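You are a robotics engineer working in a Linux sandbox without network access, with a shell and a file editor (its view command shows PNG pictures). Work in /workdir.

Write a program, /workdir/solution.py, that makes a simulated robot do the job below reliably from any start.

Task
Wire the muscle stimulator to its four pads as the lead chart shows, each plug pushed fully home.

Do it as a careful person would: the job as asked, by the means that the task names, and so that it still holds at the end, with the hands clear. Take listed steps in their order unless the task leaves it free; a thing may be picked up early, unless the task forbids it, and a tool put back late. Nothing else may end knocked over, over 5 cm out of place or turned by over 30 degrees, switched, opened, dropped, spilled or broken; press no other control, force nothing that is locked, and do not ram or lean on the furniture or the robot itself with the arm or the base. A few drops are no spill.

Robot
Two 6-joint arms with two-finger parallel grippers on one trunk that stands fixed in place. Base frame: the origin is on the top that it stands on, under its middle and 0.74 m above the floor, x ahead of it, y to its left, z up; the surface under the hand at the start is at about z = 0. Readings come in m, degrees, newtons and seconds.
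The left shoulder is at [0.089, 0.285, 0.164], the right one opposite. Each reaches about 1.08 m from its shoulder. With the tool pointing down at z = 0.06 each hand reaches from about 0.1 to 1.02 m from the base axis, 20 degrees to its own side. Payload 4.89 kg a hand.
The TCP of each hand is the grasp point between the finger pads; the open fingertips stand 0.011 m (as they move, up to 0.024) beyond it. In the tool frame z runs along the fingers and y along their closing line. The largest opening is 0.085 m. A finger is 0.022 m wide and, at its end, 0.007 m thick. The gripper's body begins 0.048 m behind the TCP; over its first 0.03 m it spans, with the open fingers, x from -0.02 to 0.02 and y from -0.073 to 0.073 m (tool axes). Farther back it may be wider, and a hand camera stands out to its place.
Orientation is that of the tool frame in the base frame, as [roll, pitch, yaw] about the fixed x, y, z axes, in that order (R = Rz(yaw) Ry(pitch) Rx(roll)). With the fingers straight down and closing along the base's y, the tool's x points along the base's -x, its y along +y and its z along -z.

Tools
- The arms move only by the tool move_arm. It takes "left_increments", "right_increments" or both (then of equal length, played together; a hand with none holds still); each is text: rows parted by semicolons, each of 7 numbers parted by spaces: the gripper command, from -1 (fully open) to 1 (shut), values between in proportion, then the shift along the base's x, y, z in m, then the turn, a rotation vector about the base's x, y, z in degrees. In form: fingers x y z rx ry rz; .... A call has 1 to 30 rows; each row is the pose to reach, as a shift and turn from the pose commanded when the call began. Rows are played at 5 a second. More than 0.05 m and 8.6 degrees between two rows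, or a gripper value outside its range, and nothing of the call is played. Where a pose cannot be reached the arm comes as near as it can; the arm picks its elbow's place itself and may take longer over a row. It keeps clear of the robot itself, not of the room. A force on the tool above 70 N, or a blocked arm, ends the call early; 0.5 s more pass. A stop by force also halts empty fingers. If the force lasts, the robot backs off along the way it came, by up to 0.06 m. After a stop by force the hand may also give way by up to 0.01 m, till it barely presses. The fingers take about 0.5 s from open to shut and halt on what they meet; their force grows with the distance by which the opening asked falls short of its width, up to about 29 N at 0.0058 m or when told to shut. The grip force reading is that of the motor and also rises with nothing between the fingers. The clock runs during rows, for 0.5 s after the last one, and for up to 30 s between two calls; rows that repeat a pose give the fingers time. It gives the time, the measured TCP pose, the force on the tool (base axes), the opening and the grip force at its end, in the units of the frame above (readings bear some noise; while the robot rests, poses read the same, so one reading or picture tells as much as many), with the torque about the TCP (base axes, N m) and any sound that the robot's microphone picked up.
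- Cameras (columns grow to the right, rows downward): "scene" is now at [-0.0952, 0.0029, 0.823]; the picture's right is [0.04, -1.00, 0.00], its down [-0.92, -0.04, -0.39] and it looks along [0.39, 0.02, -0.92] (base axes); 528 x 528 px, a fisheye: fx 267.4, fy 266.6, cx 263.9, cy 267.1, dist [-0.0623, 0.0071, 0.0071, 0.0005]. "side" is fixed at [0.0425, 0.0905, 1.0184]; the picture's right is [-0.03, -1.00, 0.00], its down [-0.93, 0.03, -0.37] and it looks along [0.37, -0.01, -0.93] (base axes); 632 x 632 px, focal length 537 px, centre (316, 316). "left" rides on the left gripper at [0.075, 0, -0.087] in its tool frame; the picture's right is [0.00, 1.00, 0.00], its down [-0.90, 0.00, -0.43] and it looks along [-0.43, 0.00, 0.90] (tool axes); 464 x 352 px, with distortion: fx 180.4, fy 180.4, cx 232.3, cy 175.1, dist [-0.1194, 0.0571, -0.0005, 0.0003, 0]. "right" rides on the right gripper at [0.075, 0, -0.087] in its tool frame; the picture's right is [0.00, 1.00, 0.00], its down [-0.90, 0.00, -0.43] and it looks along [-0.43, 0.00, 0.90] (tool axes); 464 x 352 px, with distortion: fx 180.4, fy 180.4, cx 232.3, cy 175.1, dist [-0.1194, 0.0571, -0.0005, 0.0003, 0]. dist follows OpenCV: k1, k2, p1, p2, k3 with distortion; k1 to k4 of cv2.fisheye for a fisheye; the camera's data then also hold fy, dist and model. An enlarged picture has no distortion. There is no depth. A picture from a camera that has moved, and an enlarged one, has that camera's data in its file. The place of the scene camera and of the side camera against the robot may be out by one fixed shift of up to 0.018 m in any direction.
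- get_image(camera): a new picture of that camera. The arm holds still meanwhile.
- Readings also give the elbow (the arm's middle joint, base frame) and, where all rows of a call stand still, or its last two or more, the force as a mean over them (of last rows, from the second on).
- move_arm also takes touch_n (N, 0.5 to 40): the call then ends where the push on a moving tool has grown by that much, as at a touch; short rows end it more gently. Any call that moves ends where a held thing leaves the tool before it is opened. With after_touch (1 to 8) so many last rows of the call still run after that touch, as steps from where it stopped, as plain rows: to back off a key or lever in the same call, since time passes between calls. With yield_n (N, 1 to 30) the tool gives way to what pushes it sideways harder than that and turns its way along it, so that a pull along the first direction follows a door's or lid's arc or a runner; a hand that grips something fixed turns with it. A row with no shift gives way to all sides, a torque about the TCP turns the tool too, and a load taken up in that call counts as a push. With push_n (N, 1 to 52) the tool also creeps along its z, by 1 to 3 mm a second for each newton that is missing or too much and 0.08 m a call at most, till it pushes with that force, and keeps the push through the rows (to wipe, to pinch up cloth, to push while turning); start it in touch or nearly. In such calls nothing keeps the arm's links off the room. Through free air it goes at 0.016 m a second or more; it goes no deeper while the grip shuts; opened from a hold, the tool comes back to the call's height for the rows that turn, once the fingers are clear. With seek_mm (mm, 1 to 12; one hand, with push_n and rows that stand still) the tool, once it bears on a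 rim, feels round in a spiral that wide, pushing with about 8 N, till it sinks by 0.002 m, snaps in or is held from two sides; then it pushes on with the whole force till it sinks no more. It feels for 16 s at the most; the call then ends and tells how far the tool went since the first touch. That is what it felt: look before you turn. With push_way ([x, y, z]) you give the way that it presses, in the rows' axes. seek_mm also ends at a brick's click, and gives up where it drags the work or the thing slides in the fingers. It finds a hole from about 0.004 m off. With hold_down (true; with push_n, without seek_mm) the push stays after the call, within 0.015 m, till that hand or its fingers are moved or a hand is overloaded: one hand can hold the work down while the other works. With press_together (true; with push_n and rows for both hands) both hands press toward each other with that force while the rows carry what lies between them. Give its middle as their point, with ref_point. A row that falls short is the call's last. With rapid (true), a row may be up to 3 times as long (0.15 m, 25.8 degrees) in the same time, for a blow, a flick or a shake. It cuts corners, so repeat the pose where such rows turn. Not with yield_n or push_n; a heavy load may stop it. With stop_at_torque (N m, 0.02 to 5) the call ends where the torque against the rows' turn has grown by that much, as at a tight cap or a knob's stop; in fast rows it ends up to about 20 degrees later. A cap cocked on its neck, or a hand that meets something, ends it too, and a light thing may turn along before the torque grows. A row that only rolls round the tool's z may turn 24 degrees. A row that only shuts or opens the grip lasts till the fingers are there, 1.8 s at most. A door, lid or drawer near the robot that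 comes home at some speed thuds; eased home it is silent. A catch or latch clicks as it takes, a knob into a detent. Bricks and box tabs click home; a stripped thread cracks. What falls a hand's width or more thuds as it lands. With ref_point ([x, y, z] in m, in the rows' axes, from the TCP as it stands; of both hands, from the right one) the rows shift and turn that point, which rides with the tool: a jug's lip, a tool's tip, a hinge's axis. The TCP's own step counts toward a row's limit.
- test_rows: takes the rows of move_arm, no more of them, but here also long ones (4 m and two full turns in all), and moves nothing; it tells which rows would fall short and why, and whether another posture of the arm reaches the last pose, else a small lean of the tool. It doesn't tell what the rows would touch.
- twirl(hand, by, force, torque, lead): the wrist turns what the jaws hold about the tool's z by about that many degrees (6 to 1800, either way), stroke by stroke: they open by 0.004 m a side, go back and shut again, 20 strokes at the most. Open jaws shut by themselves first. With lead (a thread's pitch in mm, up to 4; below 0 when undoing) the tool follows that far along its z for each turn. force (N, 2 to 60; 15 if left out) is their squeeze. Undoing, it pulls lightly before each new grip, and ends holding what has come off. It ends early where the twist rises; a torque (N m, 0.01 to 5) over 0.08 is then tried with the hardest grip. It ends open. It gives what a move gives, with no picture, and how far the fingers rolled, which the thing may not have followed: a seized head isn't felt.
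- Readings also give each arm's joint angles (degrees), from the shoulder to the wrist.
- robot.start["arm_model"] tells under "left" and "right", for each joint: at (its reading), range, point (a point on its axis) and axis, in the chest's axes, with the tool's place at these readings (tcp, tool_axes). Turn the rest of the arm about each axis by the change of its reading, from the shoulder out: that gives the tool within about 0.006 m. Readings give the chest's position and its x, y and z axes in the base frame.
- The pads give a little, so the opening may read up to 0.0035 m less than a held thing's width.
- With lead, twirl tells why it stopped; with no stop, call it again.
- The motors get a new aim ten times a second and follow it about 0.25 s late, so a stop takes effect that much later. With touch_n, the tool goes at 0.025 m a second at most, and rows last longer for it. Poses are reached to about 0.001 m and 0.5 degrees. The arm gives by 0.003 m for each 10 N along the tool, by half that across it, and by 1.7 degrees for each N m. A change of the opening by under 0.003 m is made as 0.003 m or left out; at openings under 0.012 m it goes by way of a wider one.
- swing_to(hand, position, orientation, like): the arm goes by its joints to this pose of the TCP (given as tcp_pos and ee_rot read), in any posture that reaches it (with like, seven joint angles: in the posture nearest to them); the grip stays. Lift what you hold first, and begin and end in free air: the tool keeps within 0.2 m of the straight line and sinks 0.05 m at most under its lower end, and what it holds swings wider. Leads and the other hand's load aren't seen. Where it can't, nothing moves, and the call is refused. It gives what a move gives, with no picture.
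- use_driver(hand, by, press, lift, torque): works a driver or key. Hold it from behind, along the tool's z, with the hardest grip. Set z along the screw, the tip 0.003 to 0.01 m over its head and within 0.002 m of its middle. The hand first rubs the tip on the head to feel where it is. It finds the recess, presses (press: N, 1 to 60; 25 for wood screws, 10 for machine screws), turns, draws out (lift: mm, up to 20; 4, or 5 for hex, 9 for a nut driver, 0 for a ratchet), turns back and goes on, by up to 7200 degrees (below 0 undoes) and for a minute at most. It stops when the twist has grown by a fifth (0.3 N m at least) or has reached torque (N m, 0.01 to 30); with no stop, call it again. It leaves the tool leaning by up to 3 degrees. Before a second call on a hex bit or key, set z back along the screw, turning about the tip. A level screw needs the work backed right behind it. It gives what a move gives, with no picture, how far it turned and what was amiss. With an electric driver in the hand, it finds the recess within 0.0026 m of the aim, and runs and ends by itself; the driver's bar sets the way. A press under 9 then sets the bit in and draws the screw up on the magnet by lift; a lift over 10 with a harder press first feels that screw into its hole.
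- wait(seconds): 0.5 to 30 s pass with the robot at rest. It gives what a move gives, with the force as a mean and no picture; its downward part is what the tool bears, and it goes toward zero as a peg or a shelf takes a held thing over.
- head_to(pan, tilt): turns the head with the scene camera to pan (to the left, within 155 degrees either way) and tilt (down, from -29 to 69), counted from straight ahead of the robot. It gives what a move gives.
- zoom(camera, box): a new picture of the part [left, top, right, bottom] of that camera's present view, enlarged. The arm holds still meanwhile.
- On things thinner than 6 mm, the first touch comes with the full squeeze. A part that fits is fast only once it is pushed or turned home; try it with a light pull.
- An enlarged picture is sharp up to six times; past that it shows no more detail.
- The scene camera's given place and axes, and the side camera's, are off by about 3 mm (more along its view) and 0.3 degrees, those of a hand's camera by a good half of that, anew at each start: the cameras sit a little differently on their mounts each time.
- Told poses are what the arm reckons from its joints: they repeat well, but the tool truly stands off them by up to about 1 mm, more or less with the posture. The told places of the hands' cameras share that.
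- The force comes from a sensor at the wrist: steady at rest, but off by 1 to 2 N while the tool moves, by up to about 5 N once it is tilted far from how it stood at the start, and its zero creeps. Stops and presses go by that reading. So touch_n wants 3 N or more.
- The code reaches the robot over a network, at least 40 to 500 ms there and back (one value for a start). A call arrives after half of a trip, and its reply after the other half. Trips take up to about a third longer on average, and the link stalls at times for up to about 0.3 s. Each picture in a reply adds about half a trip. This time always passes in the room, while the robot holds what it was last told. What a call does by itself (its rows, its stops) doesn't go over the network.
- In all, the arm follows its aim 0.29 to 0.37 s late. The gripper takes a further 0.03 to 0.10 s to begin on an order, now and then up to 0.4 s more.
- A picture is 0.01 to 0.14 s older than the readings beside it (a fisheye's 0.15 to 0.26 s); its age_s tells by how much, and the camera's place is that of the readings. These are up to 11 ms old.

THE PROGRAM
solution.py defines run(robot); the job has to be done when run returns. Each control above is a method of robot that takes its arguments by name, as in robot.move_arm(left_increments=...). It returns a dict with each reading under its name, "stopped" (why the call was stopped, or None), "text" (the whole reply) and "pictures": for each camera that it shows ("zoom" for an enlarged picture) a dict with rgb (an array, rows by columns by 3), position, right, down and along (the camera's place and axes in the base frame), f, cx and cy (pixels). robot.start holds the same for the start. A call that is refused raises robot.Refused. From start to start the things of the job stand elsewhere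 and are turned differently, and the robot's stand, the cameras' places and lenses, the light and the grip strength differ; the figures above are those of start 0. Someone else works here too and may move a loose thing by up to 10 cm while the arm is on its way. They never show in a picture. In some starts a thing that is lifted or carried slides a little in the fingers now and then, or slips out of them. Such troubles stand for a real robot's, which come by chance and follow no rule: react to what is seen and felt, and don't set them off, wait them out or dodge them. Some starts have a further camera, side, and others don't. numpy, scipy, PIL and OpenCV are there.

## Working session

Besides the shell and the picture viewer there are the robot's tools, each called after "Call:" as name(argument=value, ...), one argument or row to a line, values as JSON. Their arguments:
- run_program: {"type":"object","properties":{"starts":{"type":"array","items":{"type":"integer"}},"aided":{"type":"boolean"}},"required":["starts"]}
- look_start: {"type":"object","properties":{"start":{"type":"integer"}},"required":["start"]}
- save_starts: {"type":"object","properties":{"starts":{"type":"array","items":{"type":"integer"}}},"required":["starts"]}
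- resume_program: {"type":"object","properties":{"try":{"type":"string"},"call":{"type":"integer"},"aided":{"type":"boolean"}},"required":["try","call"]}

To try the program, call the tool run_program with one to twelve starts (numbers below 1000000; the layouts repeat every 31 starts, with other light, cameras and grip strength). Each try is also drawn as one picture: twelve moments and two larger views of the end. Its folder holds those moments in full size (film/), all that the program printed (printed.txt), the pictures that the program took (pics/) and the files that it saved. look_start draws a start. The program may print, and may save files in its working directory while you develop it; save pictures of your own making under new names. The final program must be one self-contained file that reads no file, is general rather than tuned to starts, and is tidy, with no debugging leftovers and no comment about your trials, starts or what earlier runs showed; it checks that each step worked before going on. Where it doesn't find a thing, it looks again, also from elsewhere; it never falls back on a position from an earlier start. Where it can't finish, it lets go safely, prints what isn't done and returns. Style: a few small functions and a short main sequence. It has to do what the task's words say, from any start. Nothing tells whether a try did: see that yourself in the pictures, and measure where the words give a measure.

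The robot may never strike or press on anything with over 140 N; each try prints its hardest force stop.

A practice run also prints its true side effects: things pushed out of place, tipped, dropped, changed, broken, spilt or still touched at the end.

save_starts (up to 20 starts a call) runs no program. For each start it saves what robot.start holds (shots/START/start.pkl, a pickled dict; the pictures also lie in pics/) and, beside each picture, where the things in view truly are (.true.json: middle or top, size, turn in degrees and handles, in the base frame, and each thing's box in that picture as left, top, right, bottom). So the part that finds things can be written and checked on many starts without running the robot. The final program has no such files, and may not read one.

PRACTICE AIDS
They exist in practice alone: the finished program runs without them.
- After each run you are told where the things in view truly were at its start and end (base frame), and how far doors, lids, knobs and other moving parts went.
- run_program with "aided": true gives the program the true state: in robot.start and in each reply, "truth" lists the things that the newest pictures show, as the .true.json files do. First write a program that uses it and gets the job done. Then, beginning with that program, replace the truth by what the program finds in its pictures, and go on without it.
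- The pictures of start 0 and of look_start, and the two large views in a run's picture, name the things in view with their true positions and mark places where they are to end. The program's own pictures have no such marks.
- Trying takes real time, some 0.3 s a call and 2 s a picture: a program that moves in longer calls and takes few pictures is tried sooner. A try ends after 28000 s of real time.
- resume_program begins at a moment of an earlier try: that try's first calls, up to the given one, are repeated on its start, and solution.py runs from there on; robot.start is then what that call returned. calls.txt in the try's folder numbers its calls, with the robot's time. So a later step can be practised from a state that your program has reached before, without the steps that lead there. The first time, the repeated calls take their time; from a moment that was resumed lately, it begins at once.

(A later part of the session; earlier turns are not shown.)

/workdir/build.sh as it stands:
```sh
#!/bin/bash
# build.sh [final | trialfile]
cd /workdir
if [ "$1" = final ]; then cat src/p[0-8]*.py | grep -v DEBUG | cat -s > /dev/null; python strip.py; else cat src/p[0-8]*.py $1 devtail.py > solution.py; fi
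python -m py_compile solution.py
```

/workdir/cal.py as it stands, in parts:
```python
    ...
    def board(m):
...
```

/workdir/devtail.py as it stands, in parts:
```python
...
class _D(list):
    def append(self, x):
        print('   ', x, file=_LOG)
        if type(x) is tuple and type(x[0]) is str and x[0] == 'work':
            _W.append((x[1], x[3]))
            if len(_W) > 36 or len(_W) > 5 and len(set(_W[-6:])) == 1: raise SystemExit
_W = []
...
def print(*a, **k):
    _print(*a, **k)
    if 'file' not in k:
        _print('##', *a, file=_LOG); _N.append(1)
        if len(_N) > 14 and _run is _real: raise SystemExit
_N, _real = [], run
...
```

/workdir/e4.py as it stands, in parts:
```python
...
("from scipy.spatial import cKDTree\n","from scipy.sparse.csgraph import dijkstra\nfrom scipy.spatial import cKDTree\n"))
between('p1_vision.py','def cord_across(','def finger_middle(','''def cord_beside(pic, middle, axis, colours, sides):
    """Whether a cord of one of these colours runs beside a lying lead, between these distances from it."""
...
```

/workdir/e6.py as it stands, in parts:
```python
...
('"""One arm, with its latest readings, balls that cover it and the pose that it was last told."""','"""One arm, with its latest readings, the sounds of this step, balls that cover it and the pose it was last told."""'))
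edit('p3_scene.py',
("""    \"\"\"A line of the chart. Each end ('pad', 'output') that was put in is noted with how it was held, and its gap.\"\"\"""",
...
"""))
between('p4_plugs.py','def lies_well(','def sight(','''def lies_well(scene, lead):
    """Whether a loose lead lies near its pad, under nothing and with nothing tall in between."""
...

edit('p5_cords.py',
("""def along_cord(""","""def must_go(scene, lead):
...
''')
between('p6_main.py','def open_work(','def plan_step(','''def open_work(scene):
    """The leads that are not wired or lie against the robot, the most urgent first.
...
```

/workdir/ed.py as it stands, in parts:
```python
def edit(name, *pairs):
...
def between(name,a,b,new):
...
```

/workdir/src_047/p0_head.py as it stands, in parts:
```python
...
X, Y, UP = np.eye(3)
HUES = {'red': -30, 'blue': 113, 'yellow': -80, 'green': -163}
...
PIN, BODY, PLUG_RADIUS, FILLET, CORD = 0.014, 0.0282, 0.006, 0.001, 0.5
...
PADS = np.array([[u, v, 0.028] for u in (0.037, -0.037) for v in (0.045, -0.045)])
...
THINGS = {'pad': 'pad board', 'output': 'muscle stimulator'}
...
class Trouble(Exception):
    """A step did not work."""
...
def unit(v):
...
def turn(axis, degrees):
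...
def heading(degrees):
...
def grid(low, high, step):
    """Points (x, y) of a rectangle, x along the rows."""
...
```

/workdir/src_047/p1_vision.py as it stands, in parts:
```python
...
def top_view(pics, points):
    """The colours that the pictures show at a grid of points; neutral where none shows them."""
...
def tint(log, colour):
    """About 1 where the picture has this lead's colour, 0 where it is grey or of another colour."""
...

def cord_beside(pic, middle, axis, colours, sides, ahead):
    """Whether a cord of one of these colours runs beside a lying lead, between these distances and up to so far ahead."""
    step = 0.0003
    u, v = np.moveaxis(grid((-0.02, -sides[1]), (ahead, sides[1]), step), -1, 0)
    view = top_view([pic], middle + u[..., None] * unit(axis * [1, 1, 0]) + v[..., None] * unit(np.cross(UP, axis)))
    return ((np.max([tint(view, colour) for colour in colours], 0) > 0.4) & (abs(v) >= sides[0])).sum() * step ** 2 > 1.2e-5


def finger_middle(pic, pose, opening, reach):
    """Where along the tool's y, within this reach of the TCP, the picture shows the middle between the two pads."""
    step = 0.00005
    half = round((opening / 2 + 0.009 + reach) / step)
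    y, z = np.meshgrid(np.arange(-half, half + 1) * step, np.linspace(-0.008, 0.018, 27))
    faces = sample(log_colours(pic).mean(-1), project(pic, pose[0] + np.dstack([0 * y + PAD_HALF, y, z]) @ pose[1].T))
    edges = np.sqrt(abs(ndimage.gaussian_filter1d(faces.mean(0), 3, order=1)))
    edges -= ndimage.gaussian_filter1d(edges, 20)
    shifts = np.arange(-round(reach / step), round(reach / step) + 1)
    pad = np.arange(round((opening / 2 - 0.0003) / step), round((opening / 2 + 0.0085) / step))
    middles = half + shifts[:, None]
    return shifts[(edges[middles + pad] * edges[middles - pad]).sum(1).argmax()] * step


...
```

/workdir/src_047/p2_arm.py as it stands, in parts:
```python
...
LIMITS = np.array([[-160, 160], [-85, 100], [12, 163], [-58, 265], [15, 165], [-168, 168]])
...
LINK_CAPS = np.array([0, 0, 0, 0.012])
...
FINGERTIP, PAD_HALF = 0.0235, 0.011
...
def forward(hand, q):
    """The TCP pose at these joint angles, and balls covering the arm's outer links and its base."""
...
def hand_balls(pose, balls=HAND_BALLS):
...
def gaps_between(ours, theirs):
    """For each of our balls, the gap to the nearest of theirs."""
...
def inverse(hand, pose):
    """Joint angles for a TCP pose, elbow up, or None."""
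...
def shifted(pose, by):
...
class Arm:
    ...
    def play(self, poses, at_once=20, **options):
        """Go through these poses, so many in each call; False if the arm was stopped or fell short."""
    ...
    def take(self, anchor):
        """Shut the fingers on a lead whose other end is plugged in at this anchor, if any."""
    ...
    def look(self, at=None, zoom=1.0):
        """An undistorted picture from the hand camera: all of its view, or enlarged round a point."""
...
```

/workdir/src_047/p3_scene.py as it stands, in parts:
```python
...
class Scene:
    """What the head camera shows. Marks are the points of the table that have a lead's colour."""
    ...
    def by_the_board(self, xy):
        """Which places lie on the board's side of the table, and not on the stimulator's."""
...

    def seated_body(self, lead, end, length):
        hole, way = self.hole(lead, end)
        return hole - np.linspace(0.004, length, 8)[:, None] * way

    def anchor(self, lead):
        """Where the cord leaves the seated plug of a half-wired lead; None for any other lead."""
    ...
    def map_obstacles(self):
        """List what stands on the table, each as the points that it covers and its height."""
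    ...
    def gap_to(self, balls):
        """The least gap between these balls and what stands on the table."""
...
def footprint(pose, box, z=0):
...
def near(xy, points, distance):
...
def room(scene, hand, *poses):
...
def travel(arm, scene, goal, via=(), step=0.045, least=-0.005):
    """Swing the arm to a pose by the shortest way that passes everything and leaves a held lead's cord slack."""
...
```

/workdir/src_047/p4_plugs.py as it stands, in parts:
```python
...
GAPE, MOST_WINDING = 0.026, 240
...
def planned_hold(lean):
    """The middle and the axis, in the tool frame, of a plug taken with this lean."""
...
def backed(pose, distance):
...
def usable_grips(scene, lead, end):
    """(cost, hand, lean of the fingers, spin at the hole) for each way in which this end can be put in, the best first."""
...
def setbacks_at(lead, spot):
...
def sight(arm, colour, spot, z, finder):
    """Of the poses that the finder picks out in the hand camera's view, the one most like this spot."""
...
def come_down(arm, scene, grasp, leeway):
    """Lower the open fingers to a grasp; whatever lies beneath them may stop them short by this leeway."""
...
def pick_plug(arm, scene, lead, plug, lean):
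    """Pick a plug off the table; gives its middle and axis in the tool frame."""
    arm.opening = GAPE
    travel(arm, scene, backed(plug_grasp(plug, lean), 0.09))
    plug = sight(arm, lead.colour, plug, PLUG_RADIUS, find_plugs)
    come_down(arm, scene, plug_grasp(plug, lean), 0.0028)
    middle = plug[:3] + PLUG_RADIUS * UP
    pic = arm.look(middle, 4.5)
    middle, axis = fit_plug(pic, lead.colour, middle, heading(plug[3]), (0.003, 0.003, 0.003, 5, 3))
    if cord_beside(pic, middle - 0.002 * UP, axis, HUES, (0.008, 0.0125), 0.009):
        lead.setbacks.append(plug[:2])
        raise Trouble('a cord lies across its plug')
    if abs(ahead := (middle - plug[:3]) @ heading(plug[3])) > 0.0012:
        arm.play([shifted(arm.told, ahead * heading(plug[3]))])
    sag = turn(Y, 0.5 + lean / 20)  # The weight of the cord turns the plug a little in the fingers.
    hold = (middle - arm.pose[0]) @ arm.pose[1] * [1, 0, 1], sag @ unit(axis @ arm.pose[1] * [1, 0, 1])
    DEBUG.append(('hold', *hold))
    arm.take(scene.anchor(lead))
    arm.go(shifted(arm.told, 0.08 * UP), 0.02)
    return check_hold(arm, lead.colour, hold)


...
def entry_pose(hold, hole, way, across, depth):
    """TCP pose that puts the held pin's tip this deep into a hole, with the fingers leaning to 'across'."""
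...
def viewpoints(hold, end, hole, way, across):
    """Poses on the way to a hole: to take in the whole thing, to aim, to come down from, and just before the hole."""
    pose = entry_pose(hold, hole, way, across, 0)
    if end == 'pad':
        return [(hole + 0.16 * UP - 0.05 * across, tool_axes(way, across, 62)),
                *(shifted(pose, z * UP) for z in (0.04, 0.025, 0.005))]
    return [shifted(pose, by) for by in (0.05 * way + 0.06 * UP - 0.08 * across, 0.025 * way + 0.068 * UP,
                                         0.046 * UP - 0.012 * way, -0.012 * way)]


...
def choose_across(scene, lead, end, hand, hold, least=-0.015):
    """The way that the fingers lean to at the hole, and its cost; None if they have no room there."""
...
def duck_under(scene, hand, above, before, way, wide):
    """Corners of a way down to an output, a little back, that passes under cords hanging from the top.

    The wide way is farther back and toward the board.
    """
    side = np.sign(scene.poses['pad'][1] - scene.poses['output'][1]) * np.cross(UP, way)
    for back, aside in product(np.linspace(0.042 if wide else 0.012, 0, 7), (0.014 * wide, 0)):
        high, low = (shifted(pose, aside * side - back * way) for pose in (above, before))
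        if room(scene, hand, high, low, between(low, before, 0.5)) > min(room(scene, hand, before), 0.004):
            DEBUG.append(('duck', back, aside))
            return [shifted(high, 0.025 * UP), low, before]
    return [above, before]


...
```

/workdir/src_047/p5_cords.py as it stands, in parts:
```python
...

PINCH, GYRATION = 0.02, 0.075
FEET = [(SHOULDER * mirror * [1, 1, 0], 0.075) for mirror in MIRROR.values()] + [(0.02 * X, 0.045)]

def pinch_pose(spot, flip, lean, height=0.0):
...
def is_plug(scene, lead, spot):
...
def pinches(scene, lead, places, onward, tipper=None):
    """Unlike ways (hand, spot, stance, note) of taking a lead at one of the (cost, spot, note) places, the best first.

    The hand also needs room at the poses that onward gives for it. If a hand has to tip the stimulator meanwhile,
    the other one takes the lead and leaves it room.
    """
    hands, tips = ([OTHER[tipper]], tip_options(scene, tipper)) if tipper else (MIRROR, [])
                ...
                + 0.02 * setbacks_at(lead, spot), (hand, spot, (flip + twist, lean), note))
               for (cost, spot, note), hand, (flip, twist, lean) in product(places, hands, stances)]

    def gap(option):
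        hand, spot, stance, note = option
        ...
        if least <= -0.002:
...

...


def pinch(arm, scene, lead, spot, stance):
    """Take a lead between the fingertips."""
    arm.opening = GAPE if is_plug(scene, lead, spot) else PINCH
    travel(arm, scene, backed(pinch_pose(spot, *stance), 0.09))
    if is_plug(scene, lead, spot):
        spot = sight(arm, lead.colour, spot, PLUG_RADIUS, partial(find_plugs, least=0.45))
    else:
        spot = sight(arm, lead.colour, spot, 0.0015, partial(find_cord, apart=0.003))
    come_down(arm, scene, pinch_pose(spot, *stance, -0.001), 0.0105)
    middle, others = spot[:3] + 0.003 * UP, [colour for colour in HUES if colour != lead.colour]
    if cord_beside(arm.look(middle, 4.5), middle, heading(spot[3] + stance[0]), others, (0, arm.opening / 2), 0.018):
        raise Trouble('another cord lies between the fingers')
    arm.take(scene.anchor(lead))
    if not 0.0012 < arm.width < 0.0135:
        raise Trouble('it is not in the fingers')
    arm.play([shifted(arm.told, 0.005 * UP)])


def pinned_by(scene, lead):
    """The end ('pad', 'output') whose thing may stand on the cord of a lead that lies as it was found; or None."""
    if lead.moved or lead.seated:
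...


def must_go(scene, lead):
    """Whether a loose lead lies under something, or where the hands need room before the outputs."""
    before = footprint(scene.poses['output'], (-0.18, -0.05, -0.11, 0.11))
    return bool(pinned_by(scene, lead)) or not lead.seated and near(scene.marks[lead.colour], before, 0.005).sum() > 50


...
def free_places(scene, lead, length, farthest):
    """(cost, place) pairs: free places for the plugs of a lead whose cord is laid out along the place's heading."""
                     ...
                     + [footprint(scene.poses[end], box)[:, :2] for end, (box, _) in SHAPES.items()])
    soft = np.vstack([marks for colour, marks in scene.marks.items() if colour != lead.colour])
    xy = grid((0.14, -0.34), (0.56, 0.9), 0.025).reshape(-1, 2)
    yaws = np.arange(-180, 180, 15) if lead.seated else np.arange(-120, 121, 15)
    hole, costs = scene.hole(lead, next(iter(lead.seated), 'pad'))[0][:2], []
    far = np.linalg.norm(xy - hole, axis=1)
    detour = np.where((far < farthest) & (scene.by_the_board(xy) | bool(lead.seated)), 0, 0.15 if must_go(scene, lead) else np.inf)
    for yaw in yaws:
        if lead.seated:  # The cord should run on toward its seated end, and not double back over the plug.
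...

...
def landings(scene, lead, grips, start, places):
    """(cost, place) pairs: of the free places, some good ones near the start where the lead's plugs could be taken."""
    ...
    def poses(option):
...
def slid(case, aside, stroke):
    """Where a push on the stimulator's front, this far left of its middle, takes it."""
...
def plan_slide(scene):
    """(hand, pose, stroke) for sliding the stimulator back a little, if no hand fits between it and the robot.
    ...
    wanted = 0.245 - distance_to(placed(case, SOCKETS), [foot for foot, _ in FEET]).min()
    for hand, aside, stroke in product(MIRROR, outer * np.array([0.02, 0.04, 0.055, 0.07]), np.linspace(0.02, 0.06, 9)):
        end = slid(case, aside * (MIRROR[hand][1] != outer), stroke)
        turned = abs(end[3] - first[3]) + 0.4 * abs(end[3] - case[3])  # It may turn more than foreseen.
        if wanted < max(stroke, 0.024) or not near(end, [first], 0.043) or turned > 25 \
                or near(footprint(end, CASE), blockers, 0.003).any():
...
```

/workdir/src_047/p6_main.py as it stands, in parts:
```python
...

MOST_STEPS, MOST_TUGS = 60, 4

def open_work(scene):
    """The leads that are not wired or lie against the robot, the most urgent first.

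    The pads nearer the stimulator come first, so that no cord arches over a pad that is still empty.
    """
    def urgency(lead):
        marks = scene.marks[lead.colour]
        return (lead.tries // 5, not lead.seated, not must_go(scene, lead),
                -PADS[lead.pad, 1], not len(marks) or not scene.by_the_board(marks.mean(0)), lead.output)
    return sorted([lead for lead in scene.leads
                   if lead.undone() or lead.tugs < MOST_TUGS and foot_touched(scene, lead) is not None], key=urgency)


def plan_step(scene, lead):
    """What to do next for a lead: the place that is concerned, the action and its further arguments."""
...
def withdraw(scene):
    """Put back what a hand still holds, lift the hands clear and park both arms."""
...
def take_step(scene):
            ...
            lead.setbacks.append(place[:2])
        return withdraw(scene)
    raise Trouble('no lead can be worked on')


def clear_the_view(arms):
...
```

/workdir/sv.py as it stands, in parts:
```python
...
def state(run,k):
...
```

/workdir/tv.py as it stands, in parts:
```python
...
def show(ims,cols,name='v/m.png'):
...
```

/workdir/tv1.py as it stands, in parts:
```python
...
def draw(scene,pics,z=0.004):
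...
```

View /workdir/v/m.png

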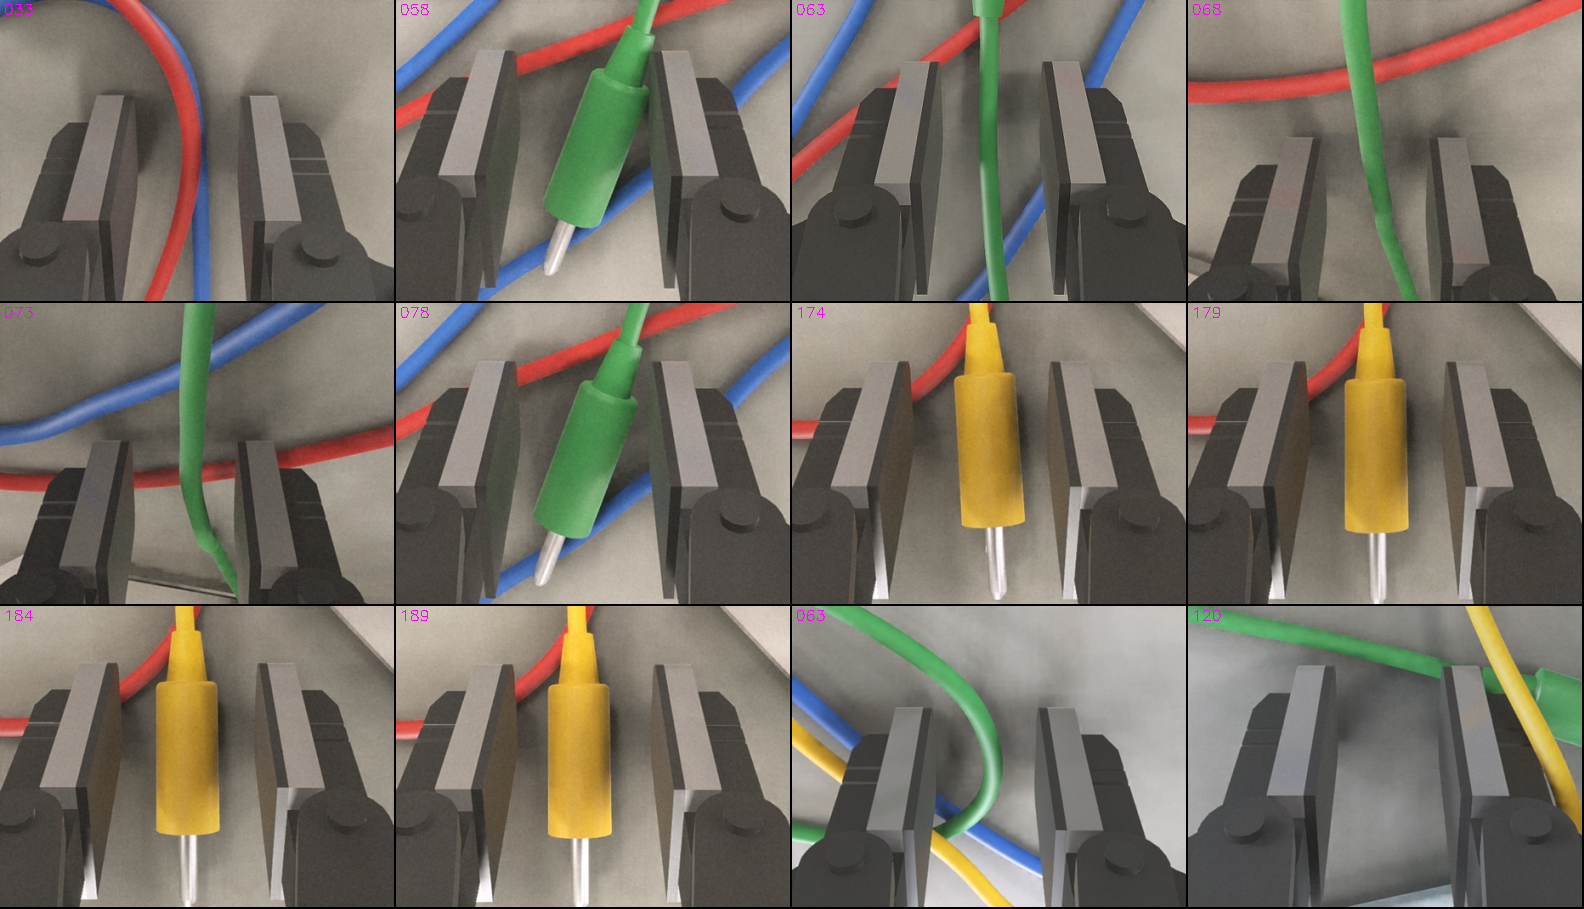

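```bash
cd /workdir && cat > q.py <<'EOF'
from sv import *
np.set_printoptions(precision=3,suppress=True,linewidth=200)
sc,pics=state('047_start144',20); lead=sc.leads[2]
def parts(hand,pose):
    q=inverse(hand,pose)
    if q is None: return None
    (_, links, base), tool = forward(hand, q), hand_balls(pose); balls=np.vstack([tool,links]); wide=np.vstack([tool, links + LINK_CAPS])
    return q.round(0).tolist(), np.round(1e3*np.array([gaps_between(balls[:len(tool) + 6], base).min() - 0.032, gaps_between(tool, links[8:]).min() - 0.03,(LIMITS[2, 1] - 4.3 - q[2]) / 200, sc.gap_to(wide)]),1).tolist()
for x in (0.3172,0.329):
  sc.poses['output']=np.array([x, 0.4473, 0.0012, -8.3862]); sc.map_obstacles(); print(x,[(round(c*1e3),h,l) for c,h,l,_ in usable_grips(sc,lead,'output')])
  hole,way=sc.hole(lead,'output')
  for hand,lean in (('left',-20),('right',-20)):
    hold=planned_hold(lean); ch=choose_across(sc,lead,'output',hand,hold,-0.03); print(hand,ch)
    if ch:
      for p in [*viewpoints(hold,'output',hole,way,ch[0]),entry_pose(hold,hole,way,ch[0],PIN)]: print('  ',p[0],parts(hand,p))
print(parts('left',(np.array([0.2059,0.4382,0.1014]),Rotation.from_euler('xyz',[-175,18,-7],degrees=True).as_matrix())))
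EOF
python q.py; grep -n "hold\|aside" runs/047_start144/log.txt | sed -n 1,40p | cut -c1-150 | tail -22
```

```text
0.3172 [(9, 'left', -20)]
left (array([ 0.,  0., -1.]), np.float64(0.004543666882280559))
   [0.27  0.432 0.197] ([-27.0, -31.0, 132.0, 84.0, 102.0, 146.0], [78.9, 117.4, 132.2, 57.8])
   [0.245 0.436 0.125] ([-31.0, -33.0, 144.0, 95.0, 103.0, 142.0], [48.3, 88.5, 73.5, 30.9])
   [0.208 0.441 0.103] ([-38.0, -41.0, 150.0, 95.0, 104.0, 136.0], [3.8, 57.0, 41.9, 41.8])
   [0.208 0.441 0.057] ([-38.0, -35.0, 156.0, 107.0, 104.0, 136.0], [10.9, 72.2, 12.2, 17.0])
   [0.234 0.437 0.057] ([-33.0, -27.0, 153.0, 111.0, 103.0, 141.0], [39.1, 93.9, 26.8, 3.5])
right (array([ 0.013,  0.086, -0.996]), np.float64(0.009489801867659381))
   [0.268 0.423 0.197] ([62.0, 58.0, 26.0, 82.0, 70.0, -111.0], [652.5, 145.1, 662.5, 49.9])
   [0.245 0.434 0.125] ([63.0, 58.0, 36.0, 93.0, 69.0, -110.0], [635.4, 149.4, 613.3, 29.6])
   [0.208 0.439 0.103] ([66.0, 58.0, 41.0, 98.0, 69.0, -107.0], [625.3, 150.9, 590.4, 43.2])
   [0.208 0.439 0.057] ([66.0, 60.0, 44.0, 103.0, 69.0, -107.0], [617.7, 152.0, 573.4, 17.2])
   [0.234 0.436 0.057] ([64.0, 60.0, 43.0, 101.0, 69.0, -109.0], [621.5, 151.7, 580.6, 1.8])
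0.329 [(9, 'left', -20), (12, 'right', -20)]
left (array([ 0.,  0., -1.]), np.float64(0.004543666882280559))
   [0.282 0.432 0.197] ([-26.0, -29.0, 131.0, 85.0, 101.0, 147.0], [91.1, 128.0, 137.7, 51.6])
   [0.257 0.436 0.125] ([-29.0, -30.0, 143.0, 97.0, 102.0, 144.0], [61.7, 99.6, 79.4, 30.9])
   [0.22  0.441 0.103] ([-36.0, -38.0, 149.0, 97.0, 104.0, 138.0], [17.6, 68.1, 47.3, 41.8])
   [0.22  0.441 0.057] ([-36.0, -31.0, 155.0, 109.0, 104.0, 138.0], [23.9, 82.3, 18.7, 17.0])
   [0.246 0.437 0.057] ([-31.0, -24.0, 152.0, 112.0, 103.0, 142.0], [49.9, 104.0, 33.8, 3.5])
right (array([ 0.025,  0.172, -0.985]), np.float64(0.007771492205090987))
   [0.279 0.415 0.196] ([60.0, 52.0, 39.0, 93.0, 68.0, -113.0], [626.2, 150.2, 596.9, 40.2])
   [0.256 0.432 0.125] ([62.0, 55.0, 44.0, 102.0, 68.0, -111.0], [616.0, 152.4, 573.2, 26.0])
   [0.22  0.438 0.103] ([65.0, 55.0, 48.0, 106.0, 68.0, -108.0], [605.6, 153.1, 553.4, 44.6])
   [0.22  0.438 0.057] ([65.0, 57.0, 51.0, 111.0, 68.0, -108.0], [598.5, 153.6, 539.4, 17.5])
   [0.245 0.434 0.057] ([63.0, 58.0, 49.0, 110.0, 68.0, -110.0], [602.5, 153.5, 546.2, 0.5])
([-35.0, -45.0, 152.0, 97.0, 106.0, 139.0], [1.0, 58.0, 32.1, 46.0])
481:    ('aside', -0.89, -1.09, 0.6)
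554:    ('hold', array([-0.0026,  0.    ,  0.0235]), array([0.693 , 0.    , 0.7209]))
557:393 z120 look<check_hold<pick_plug left real 1015
559:    ('aside', 0.59, 0.59, 0.1)
567:398 z123 look<check_hold<plug_in left real 1028
569:    ('aside', 0.51, 0.21, 0.1)
613:    ('hold', array([ 0.0179, -0.    ,  0.0155]), array([ 0.953 ,  0.    , -0.3029]))
616:430 z130 look<check_hold<pick_plug left real 1097
618:    ('aside', -0.6, 0.05, 0.1)
630:439 z133 look<check_hold<plug_in left real 1147
632:    ('aside', -1.15, -1.3, 1.7)
659:    ('hold', array([0.0182, 0.    , 0.0152]), array([ 0.9615,  0.    , -0.2749]))
662:462 z139 look<check_hold<pick_plug left real 1206
664:    ('aside', 1.2, 0.55, 0.1)
736:    ('hold', array([ 0.0175, -0.    ,  0.0142]), array([ 0.9617,  0.    , -0.2742]))
739:520 z155 look<check_hold<pick_plug left real 1394
741:    ('aside', -0.6, -0.65, 0.8)
790:    ('hold', array([ 0.0111, -0.    ,  0.0184]), array([ 0.9759,  0.    , -0.2183]))
793:560 z166 look<check_hold<pick_plug left real 1520
795:    ('aside', -1.09, -1.19, 0.5)
804:566 z169 look<check_hold<plug_in left real 1541
806:    ('aside', -0.59, -0.64, 0.5)
```

```bash
cd /workdir && cat > q.py <<'EOF'
from ed import *
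edit('p4_plugs.py',
("0.046 * UP - 0.012 * way, -0.012 * way)]","0.046 * UP - 0.006 * way, -0.006 * way)]"),
("np.linspace(0.042 if wide else 0.012, 0, 7)","np.linspace(0.048 if wide else 0.018, 0, 7)"),
("> min(room(scene, hand, before), 0.004):","> min(room(scene, hand, before), 0.005):"),
("HUES, (0.008, 0.0125), 0.009):","HUES, (-0.02, 0.009), (0.008, 0.0125)):"))
between('p1_vision.py','def cord_beside','def finger_middle','''def cord_beside(pic, middle, axis, colours, along, aside):
    """Whether a cord of one of these colours runs beside a lying lead, within these bounds along it and to either side."""
    step = 0.0003
    u, v = np.moveaxis(grid((along[0], -aside[1]), (along[1], aside[1]), step), -1, 0)
    view = top_view([pic], middle + u[..., None] * unit(axis * [1, 1, 0]) + v[..., None] * unit(np.cross(UP, axis)))
    return ((np.max([tint(view, colour) for colour in colours], 0) > 0.4) & (abs(v) >= aside[0])).sum() * step ** 2 > 1.2e-5


''')
between('p5_cords.py','def pinch(arm','def pinned_by','''def pinch(arm, scene, lead, spot, stance):
    """Take a lead between the fingertips. A plug keeps them too far apart to catch another cord as well."""
    thick = is_plug(scene, lead, spot)
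    arm.opening = GAPE if thick else PINCH
    travel(arm, scene, backed(pinch_pose(spot, *stance), 0.09))
    if thick:
        spot = sight(arm, lead.colour, spot, PLUG_RADIUS, partial(find_plugs, least=0.45))
    else:
        spot = sight(arm, lead.colour, spot, 0.0015, partial(find_cord, apart=0.003))
    come_down(arm, scene, pinch_pose(spot, *stance, -0.001), 0.0105)
    middle, others = spot[:3] + 0.003 * UP, [colour for colour in HUES if colour != lead.colour]
    if not thick and cord_beside(arm.look(middle, 4.5), middle, heading(spot[3] + stance[0]), others, (-0.016, 0.013), (0, PINCH / 2)):
        raise Trouble('another cord lies between the fingers')
    arm.take(scene.anchor(lead))
    if not (0.007 if thick else 0.0012) < arm.width < 0.0135:
        raise Trouble('it is not in the fingers')
    arm.play([shifted(arm.told, 0.005 * UP)])


''')
edit('p5_cords.py',
("""               for (cost, spot, note), hand, (flip, twist, lean) in product(places, hands, stances)]
""","""               for (cost, spot, note), hand, (flip, twist, lean) in product(places, hands, stances)
               if setbacks_at(lead, spot) < 2]
"""),
("np.linspace(0.02, 0.06, 9)","np.linspace(0.01, 0.06, 11)"),
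("near(end, [first], 0.043)","near(end, [first], 0.044)"))
edit('p6_main.py',
("MOST_STEPS, MOST_TUGS = 60, 4","MOST_STEPS, MOST_TUGS = 90, 4"),
("""        return withdraw(scene)
    raise Trouble""","""        return withdraw(scene)
    for lead in scene.leads:
        lead.setbacks.clear()
    raise Trouble"""),
("""    The pads nearer the stimulator come first, so that no cord arches over a pad that is still empty.
    \"\"\"
    def urgency(lead):
        marks = scene.marks[lead.colour]
        return (lead.tries // 5, not lead.seated, not must_go(scene, lead),
                -PADS[lead.pad, 1], not len(marks) or not scene.by_the_board(marks.mean(0)), lead.output)
""","""    The pads nearer the stimulator come first, so that no cord arches over a pad that is still empty.
    But no further lead is fetched while two lie loose by the board.
    \"\"\"
    away = {colour: not len(marks) or not scene.by_the_board(marks.mean(0)) for colour, marks in scene.marks.items()}
    crowded = sum(len(lead.seated) < 2 and not away[lead.colour] for lead in scene.leads) > 1

    def urgency(lead):
        return (lead.tries // 5, not lead.seated, not must_go(scene, lead), crowded and away[lead.colour],
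                -PADS[lead.pad, 1], away[lead.colour], lead.output)
"""))
EOF
python q.py; grep -n "w 0\.00[0-9]* .*" runs/04[5-7]*/log.txt | grep "grip<take<pinch" | awk '{for(i=1;i<=NF;i++) if($i=="w") print $(i+1)}' | sort -n | uniq -c | tr '\n' ';'; cat > q.py <<'EOF'
from sv import *
np.set_printoptions(precision=3,suppress=True,linewidth=200)
ims=[]
for run,k,c in (('047_start144',2,0),('047_start107',2,0),('047_start107',4,3),('047_start107',5,2),('046_start32',3,3),('046_start40',1,3)):
    sc,pics=state(run,k); lead=sc.leads[c]; grips={e:usable_grips(sc,lead,e) for e in THINGS}
    P=free_places(sc,lead,0.27,0.42); print(run,k,must_go(sc,lead),len(P)); im=draw(sc,pics)
    for name,sel in (('board',[p for p in P if sc.by_the_board(p[1][:2])]),('away',[p for p in P if not sc.by_the_board(p[1][:2])])):
        Ls=sorted(landings(sc,lead,grips,sc.marks[lead.colour].mean(0),sel),key=lambda p:p[0])[:3]; print('  ',name,[(round(float(a),3),b[[0,1,3]].round(2).tolist()) for a,b in Ls])
        for a,b in Ls[:1]:
            px=lambda p:(int(round((1.0-p[1])/0.002)),int(round((0.66-p[0])/0.002))); cv2.line(im,px(b),px(b[:3]+0.27*heading(b[3])),(255,255,255),2); cv2.circle(im,px(b),6,(0,0,0),2)
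    ims.append(im[:,:700])
show(ims,2)
EOF
python q.py
```

```text
      1 0.0006;      5 0.0015;      1 0.0016;      2 0.0017;      3 0.0019;      8 0.002;      1 0.0022;      4 0.0023;      8 0.0024;      1 0.0025;      2 0.0026;     12 0.0027;     11 0.0028;     12 0.0029;      3 0.0032;      1 0.0056;      1 0.0059;      1 0.0061;      1 0.0064;047_start144 2 True 342
   board [(0.045, [0.14, 0.04, 0.0]), (0.05, [0.16, 0.04, 0.0]), (0.055, [0.14, 0.06, -30.0])]
   away [(0.19, [0.46, 0.54, 60.0]), (0.198, [0.49, 0.54, 90.0]), (0.202, [0.16, 0.79, 0.0])]
047_start107 2 True 453
   board [(0.039, [0.16, 0.01, 15.0]), (0.039, [0.14, -0.06, 0.0]), (0.04, [0.14, -0.06, 90.0])]
   away [(0.182, [0.34, 0.69, -15.0]), (0.183, [0.29, 0.71, -15.0]), (0.188, [0.31, 0.69, -15.0])]
047_start107 4 True 457
   board [(0.044, [0.14, -0.09, 30.0]), (0.052, [0.14, -0.09, 15.0]), (0.054, [0.14, -0.06, 90.0])]
   away [(0.175, [0.34, 0.69, -15.0]), (0.176, [0.29, 0.71, -15.0]), (0.181, [0.31, 0.69, -15.0])]
047_start107 5 True 568
   board [(0.073, [0.19, 0.01, 15.0]), (0.076, [0.22, 0.01, 15.0]), (0.094, [0.14, -0.06, 15.0])]
   away [(0.179, [0.31, 0.66, 0.0]), (0.188, [0.31, 0.64, 0.0]), (0.189, [0.34, 0.64, 0.0])]
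046_start32 3 False 198
   board [(0.005, [0.14, 0.24, -75.0]), (0.005, [0.16, 0.04, 90.0]), (0.006, [0.16, 0.19, -75.0])]
   away []
046_start40 1 True 711
   board [(0.022, [0.14, 0.09, 75.0]), (0.024, [0.44, 0.01, 75.0]), (0.026, [0.41, -0.01, -105.0])]
   away [(0.161, [0.51, 0.21, 75.0]), (0.164, [0.51, 0.24, 75.0]), (0.165, [0.16, 0.21, -105.0])]
```

View /workdir/v/m.png

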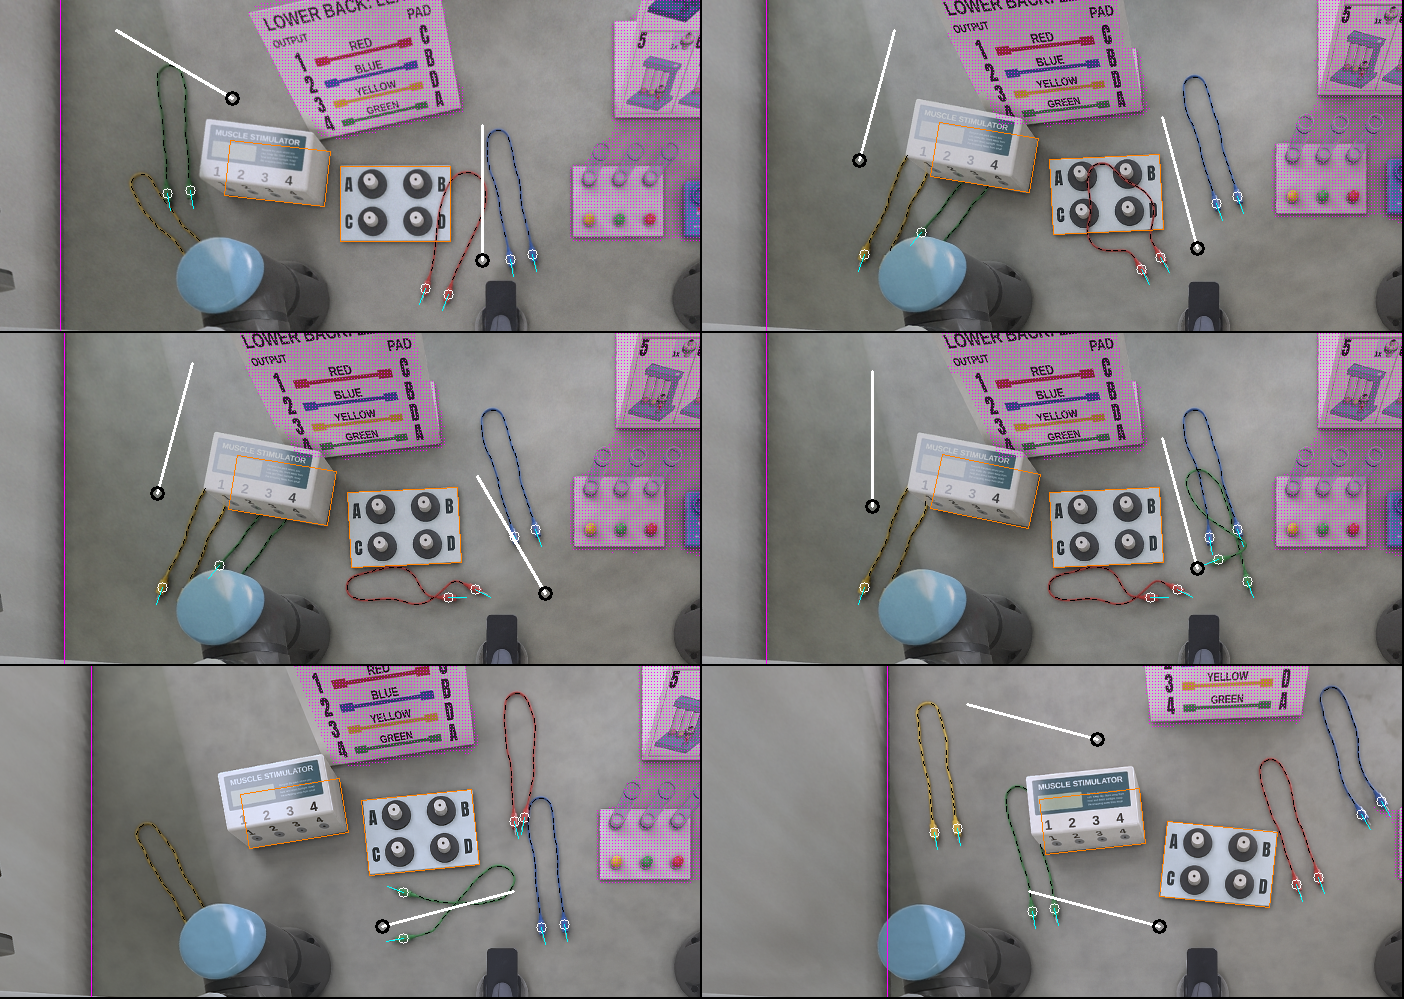

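```bash
cd /workdir && cat > q.py <<'EOF'
from ed import *
edit('p5_cords.py',
("    if not (0.007 if thick else 0.0012) < arm.width < 0.0135:","    if not 0.0012 < arm.width < 0.0135:"),
("+ 0.4 * abs(end[3] - case[3])","+ abs(end[3] - case[3])"),
("""    before = footprint(scene.poses['output'], (-0.18, -0.05, -0.11, 0.11))
""","""    before = footprint(scene.poses['output'], FORECOURT)
"""),
("PINCH, GYRATION = 0.02, 0.075\n","PINCH, GYRATION, FORECOURT = 0.02, 0.075, (-0.18, -0.05, -0.11, 0.11)\n"),
("""    soft = np.vstack([marks for colour, marks in scene.marks.items() if colour != lead.colour])
""","""    soft = np.vstack([marks for colour, marks in scene.marks.items() if colour != lead.colour]
                     + [footprint(scene.poses['output'], FORECOURT)[:, :2]] * (not lead.seated))
"""),
("""    detour = np.where((far < farthest) & (scene.by_the_board(xy) | bool(lead.seated)), 0, 0.15 if must_go(scene, lead) else np.inf)
""","""    parking = np.inf if not must_go(scene, lead) else 0.02 if scene.lies_away(lead) and not lead.moved else 0.15
    detour = np.where((far < farthest) & (scene.by_the_board(xy) | bool(lead.seated)), 0, parking)
"""))
edit('p3_scene.py',
("    def seated_body(","""    def lies_away(self, lead):
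        return not len(self.marks[lead.colour]) or not self.by_the_board(self.marks[lead.colour].mean(0))

    def seated_body("""))
edit('p6_main.py',
("""    away = {colour: not len(marks) or not scene.by_the_board(marks.mean(0)) for colour, marks in scene.marks.items()}
    crowded = sum(len(lead.seated) < 2 and not away[lead.colour] for lead in scene.leads) > 1
""","""    crowded = sum(len(lead.seated) < 2 and not scene.lies_away(lead) for lead in scene.leads) > 1
"""),
("""        return (lead.tries // 5, not lead.seated, not must_go(scene, lead), crowded and away[lead.colour],
                -PADS[lead.pad, 1], away[lead.colour], lead.output)
""","""        away = scene.lies_away(lead)
        return lead.tries // 5, not lead.seated, not must_go(scene, lead), crowded and away, -PADS[lead.pad, 1], away, lead.output
"""))
EOF
python q.py; sed -i 's/len(_W) > 36/len(_W) > 45/; s/len(_N) > 14/len(_N) > 20/' devtail.py; cat > q.py <<'EOF'
from sv import *
np.set_printoptions(precision=3,suppress=True,linewidth=200)
for run in sys.argv[1:]:
    sc,pics=state(run,1); sc.first=Scene(sc.eye,None,None,dict(sc.poses)); print(run,sc.poses['output'])
    for k in range(4):
        t=time.time(); ch=plan_slide(sc)
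        if not ch: break
        case=sc.poses['output']; aside=((ch[1][0]+ch[1][1]@[PAD_HALF,0,FINGERTIP]-case[:3])@turn(UP,case[3]))[1]
        sc.poses['output']=slid(case,aside*(ch[0]=='left'),ch[2]); print('  ',ch[0],round(aside,3),round(ch[2],3),round(room(sc,ch[0],ch[1]),4),sc.poses['output'],round(time.time()-t,1)); sc.map_obstacles()
    l=open_work(sc); t=time.time(); print('  ',[m.colour for m in l]); 
    sc.leads[0].setbacks.append(sc.poses['output'][:2]); sc.leads[3].setbacks.append(sc.poses['output'][:2]);sc.leads[2].setbacks.append(sc.poses['output'][:2])
    p=plan_step(sc,l[0]); print('  ',p[1].__name__,p[0],p[2][4] if p[1] is move_lead else '',round(time.time()-t,1))
EOF
python q.py 047_start144 047_start107 045_start36 > a.txt & python q.py 045_start37 045_start50 042_start16 046_start40 > b.txt; wait; cat a.txt b.txt; grep -n "real" runs/047_start144/log.txt | tail -1;  grep -n "real" runs/047_start107/log.txt | tail -1
```

```text
047_start144 [0.286 0.446 0.    9.   ]
   left 0.07 0.03 0.007 [ 0.302  0.449  0.    -2.432] 0.8
   left 0.02 0.03 0.0098 [ 0.33   0.447  0.    -8.138] 0.2
   ['red', 'blue', 'green', 'yellow']
   move_lead [  0.131   0.136   0.    170.   ] [0.14  0.035 0.    0.   ] 4.8
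047_start107 [0.332 0.438 0.    3.   ]
   left 0.055 0.025 0.0158 [ 0.348  0.439  0.    -6.108] 0.2
   ['red', 'green', 'blue', 'yellow']
   move_lead [ 0.148  0.139  0.    40.   ] [ 0.14   0.035  0.    90.   ] 3.9
045_start36 [0.316 0.396 0.    3.   ]
   left 0.02 0.045 0.0076 [ 0.358  0.398  0.    -5.559] 0.4
   ['red', 'blue', 'green', 'yellow']
   plug_in [  0.269  -0.041   0.    160.   ]  1.6
045_start37 [ 0.292  0.49   0.    -3.   ]
   left 0.02 0.045 0.0222 [  0.334   0.488   0.    -11.559] 0.4
   ['green', 'red', 'blue', 'yellow']
   move_lead [  0.222   0.651   0.    160.   ] [0.39 0.06 0.   0.  ] 7.8
045_start50 [0.304 0.352 0.    0.   ]
   left 0.02 0.045 0.0097 [ 0.346  0.352  0.    -8.559] 0.4
   ['green', 'red', 'blue', 'yellow']
   move_lead [ 0.247  0.451  0.    40.   ] [ 0.14  -0.065  0.     0.   ] 9.4
042_start16 [ 0.33   0.392  0.    -3.   ]
   left 0.07 0.01 0.0131 [ 0.335  0.392  0.    -6.811] 0.7
   ['red', 'green', 'blue', 'yellow']
   move_lead [ 0.177  0.036  0.    30.   ] [ 0.165 -0.015  0.     0.   ] 4.9
046_start40 [0.35 0.22 0.   6.  ]
   ['red', 'green', 'blue', 'yellow']
   move_lead [ 0.258 -0.177  0.    20.   ] [ 0.29 -0.24  0.   30.  ] 6.1
898:632 z189 look<pinch<move_lead left real 1718
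989:708 z178 look<look_over<survey scene real 2148
```

```bash
cd /workdir && ./build.sh && rm -rf src_048; cp -r src src_048
```

```text
(no output)
```

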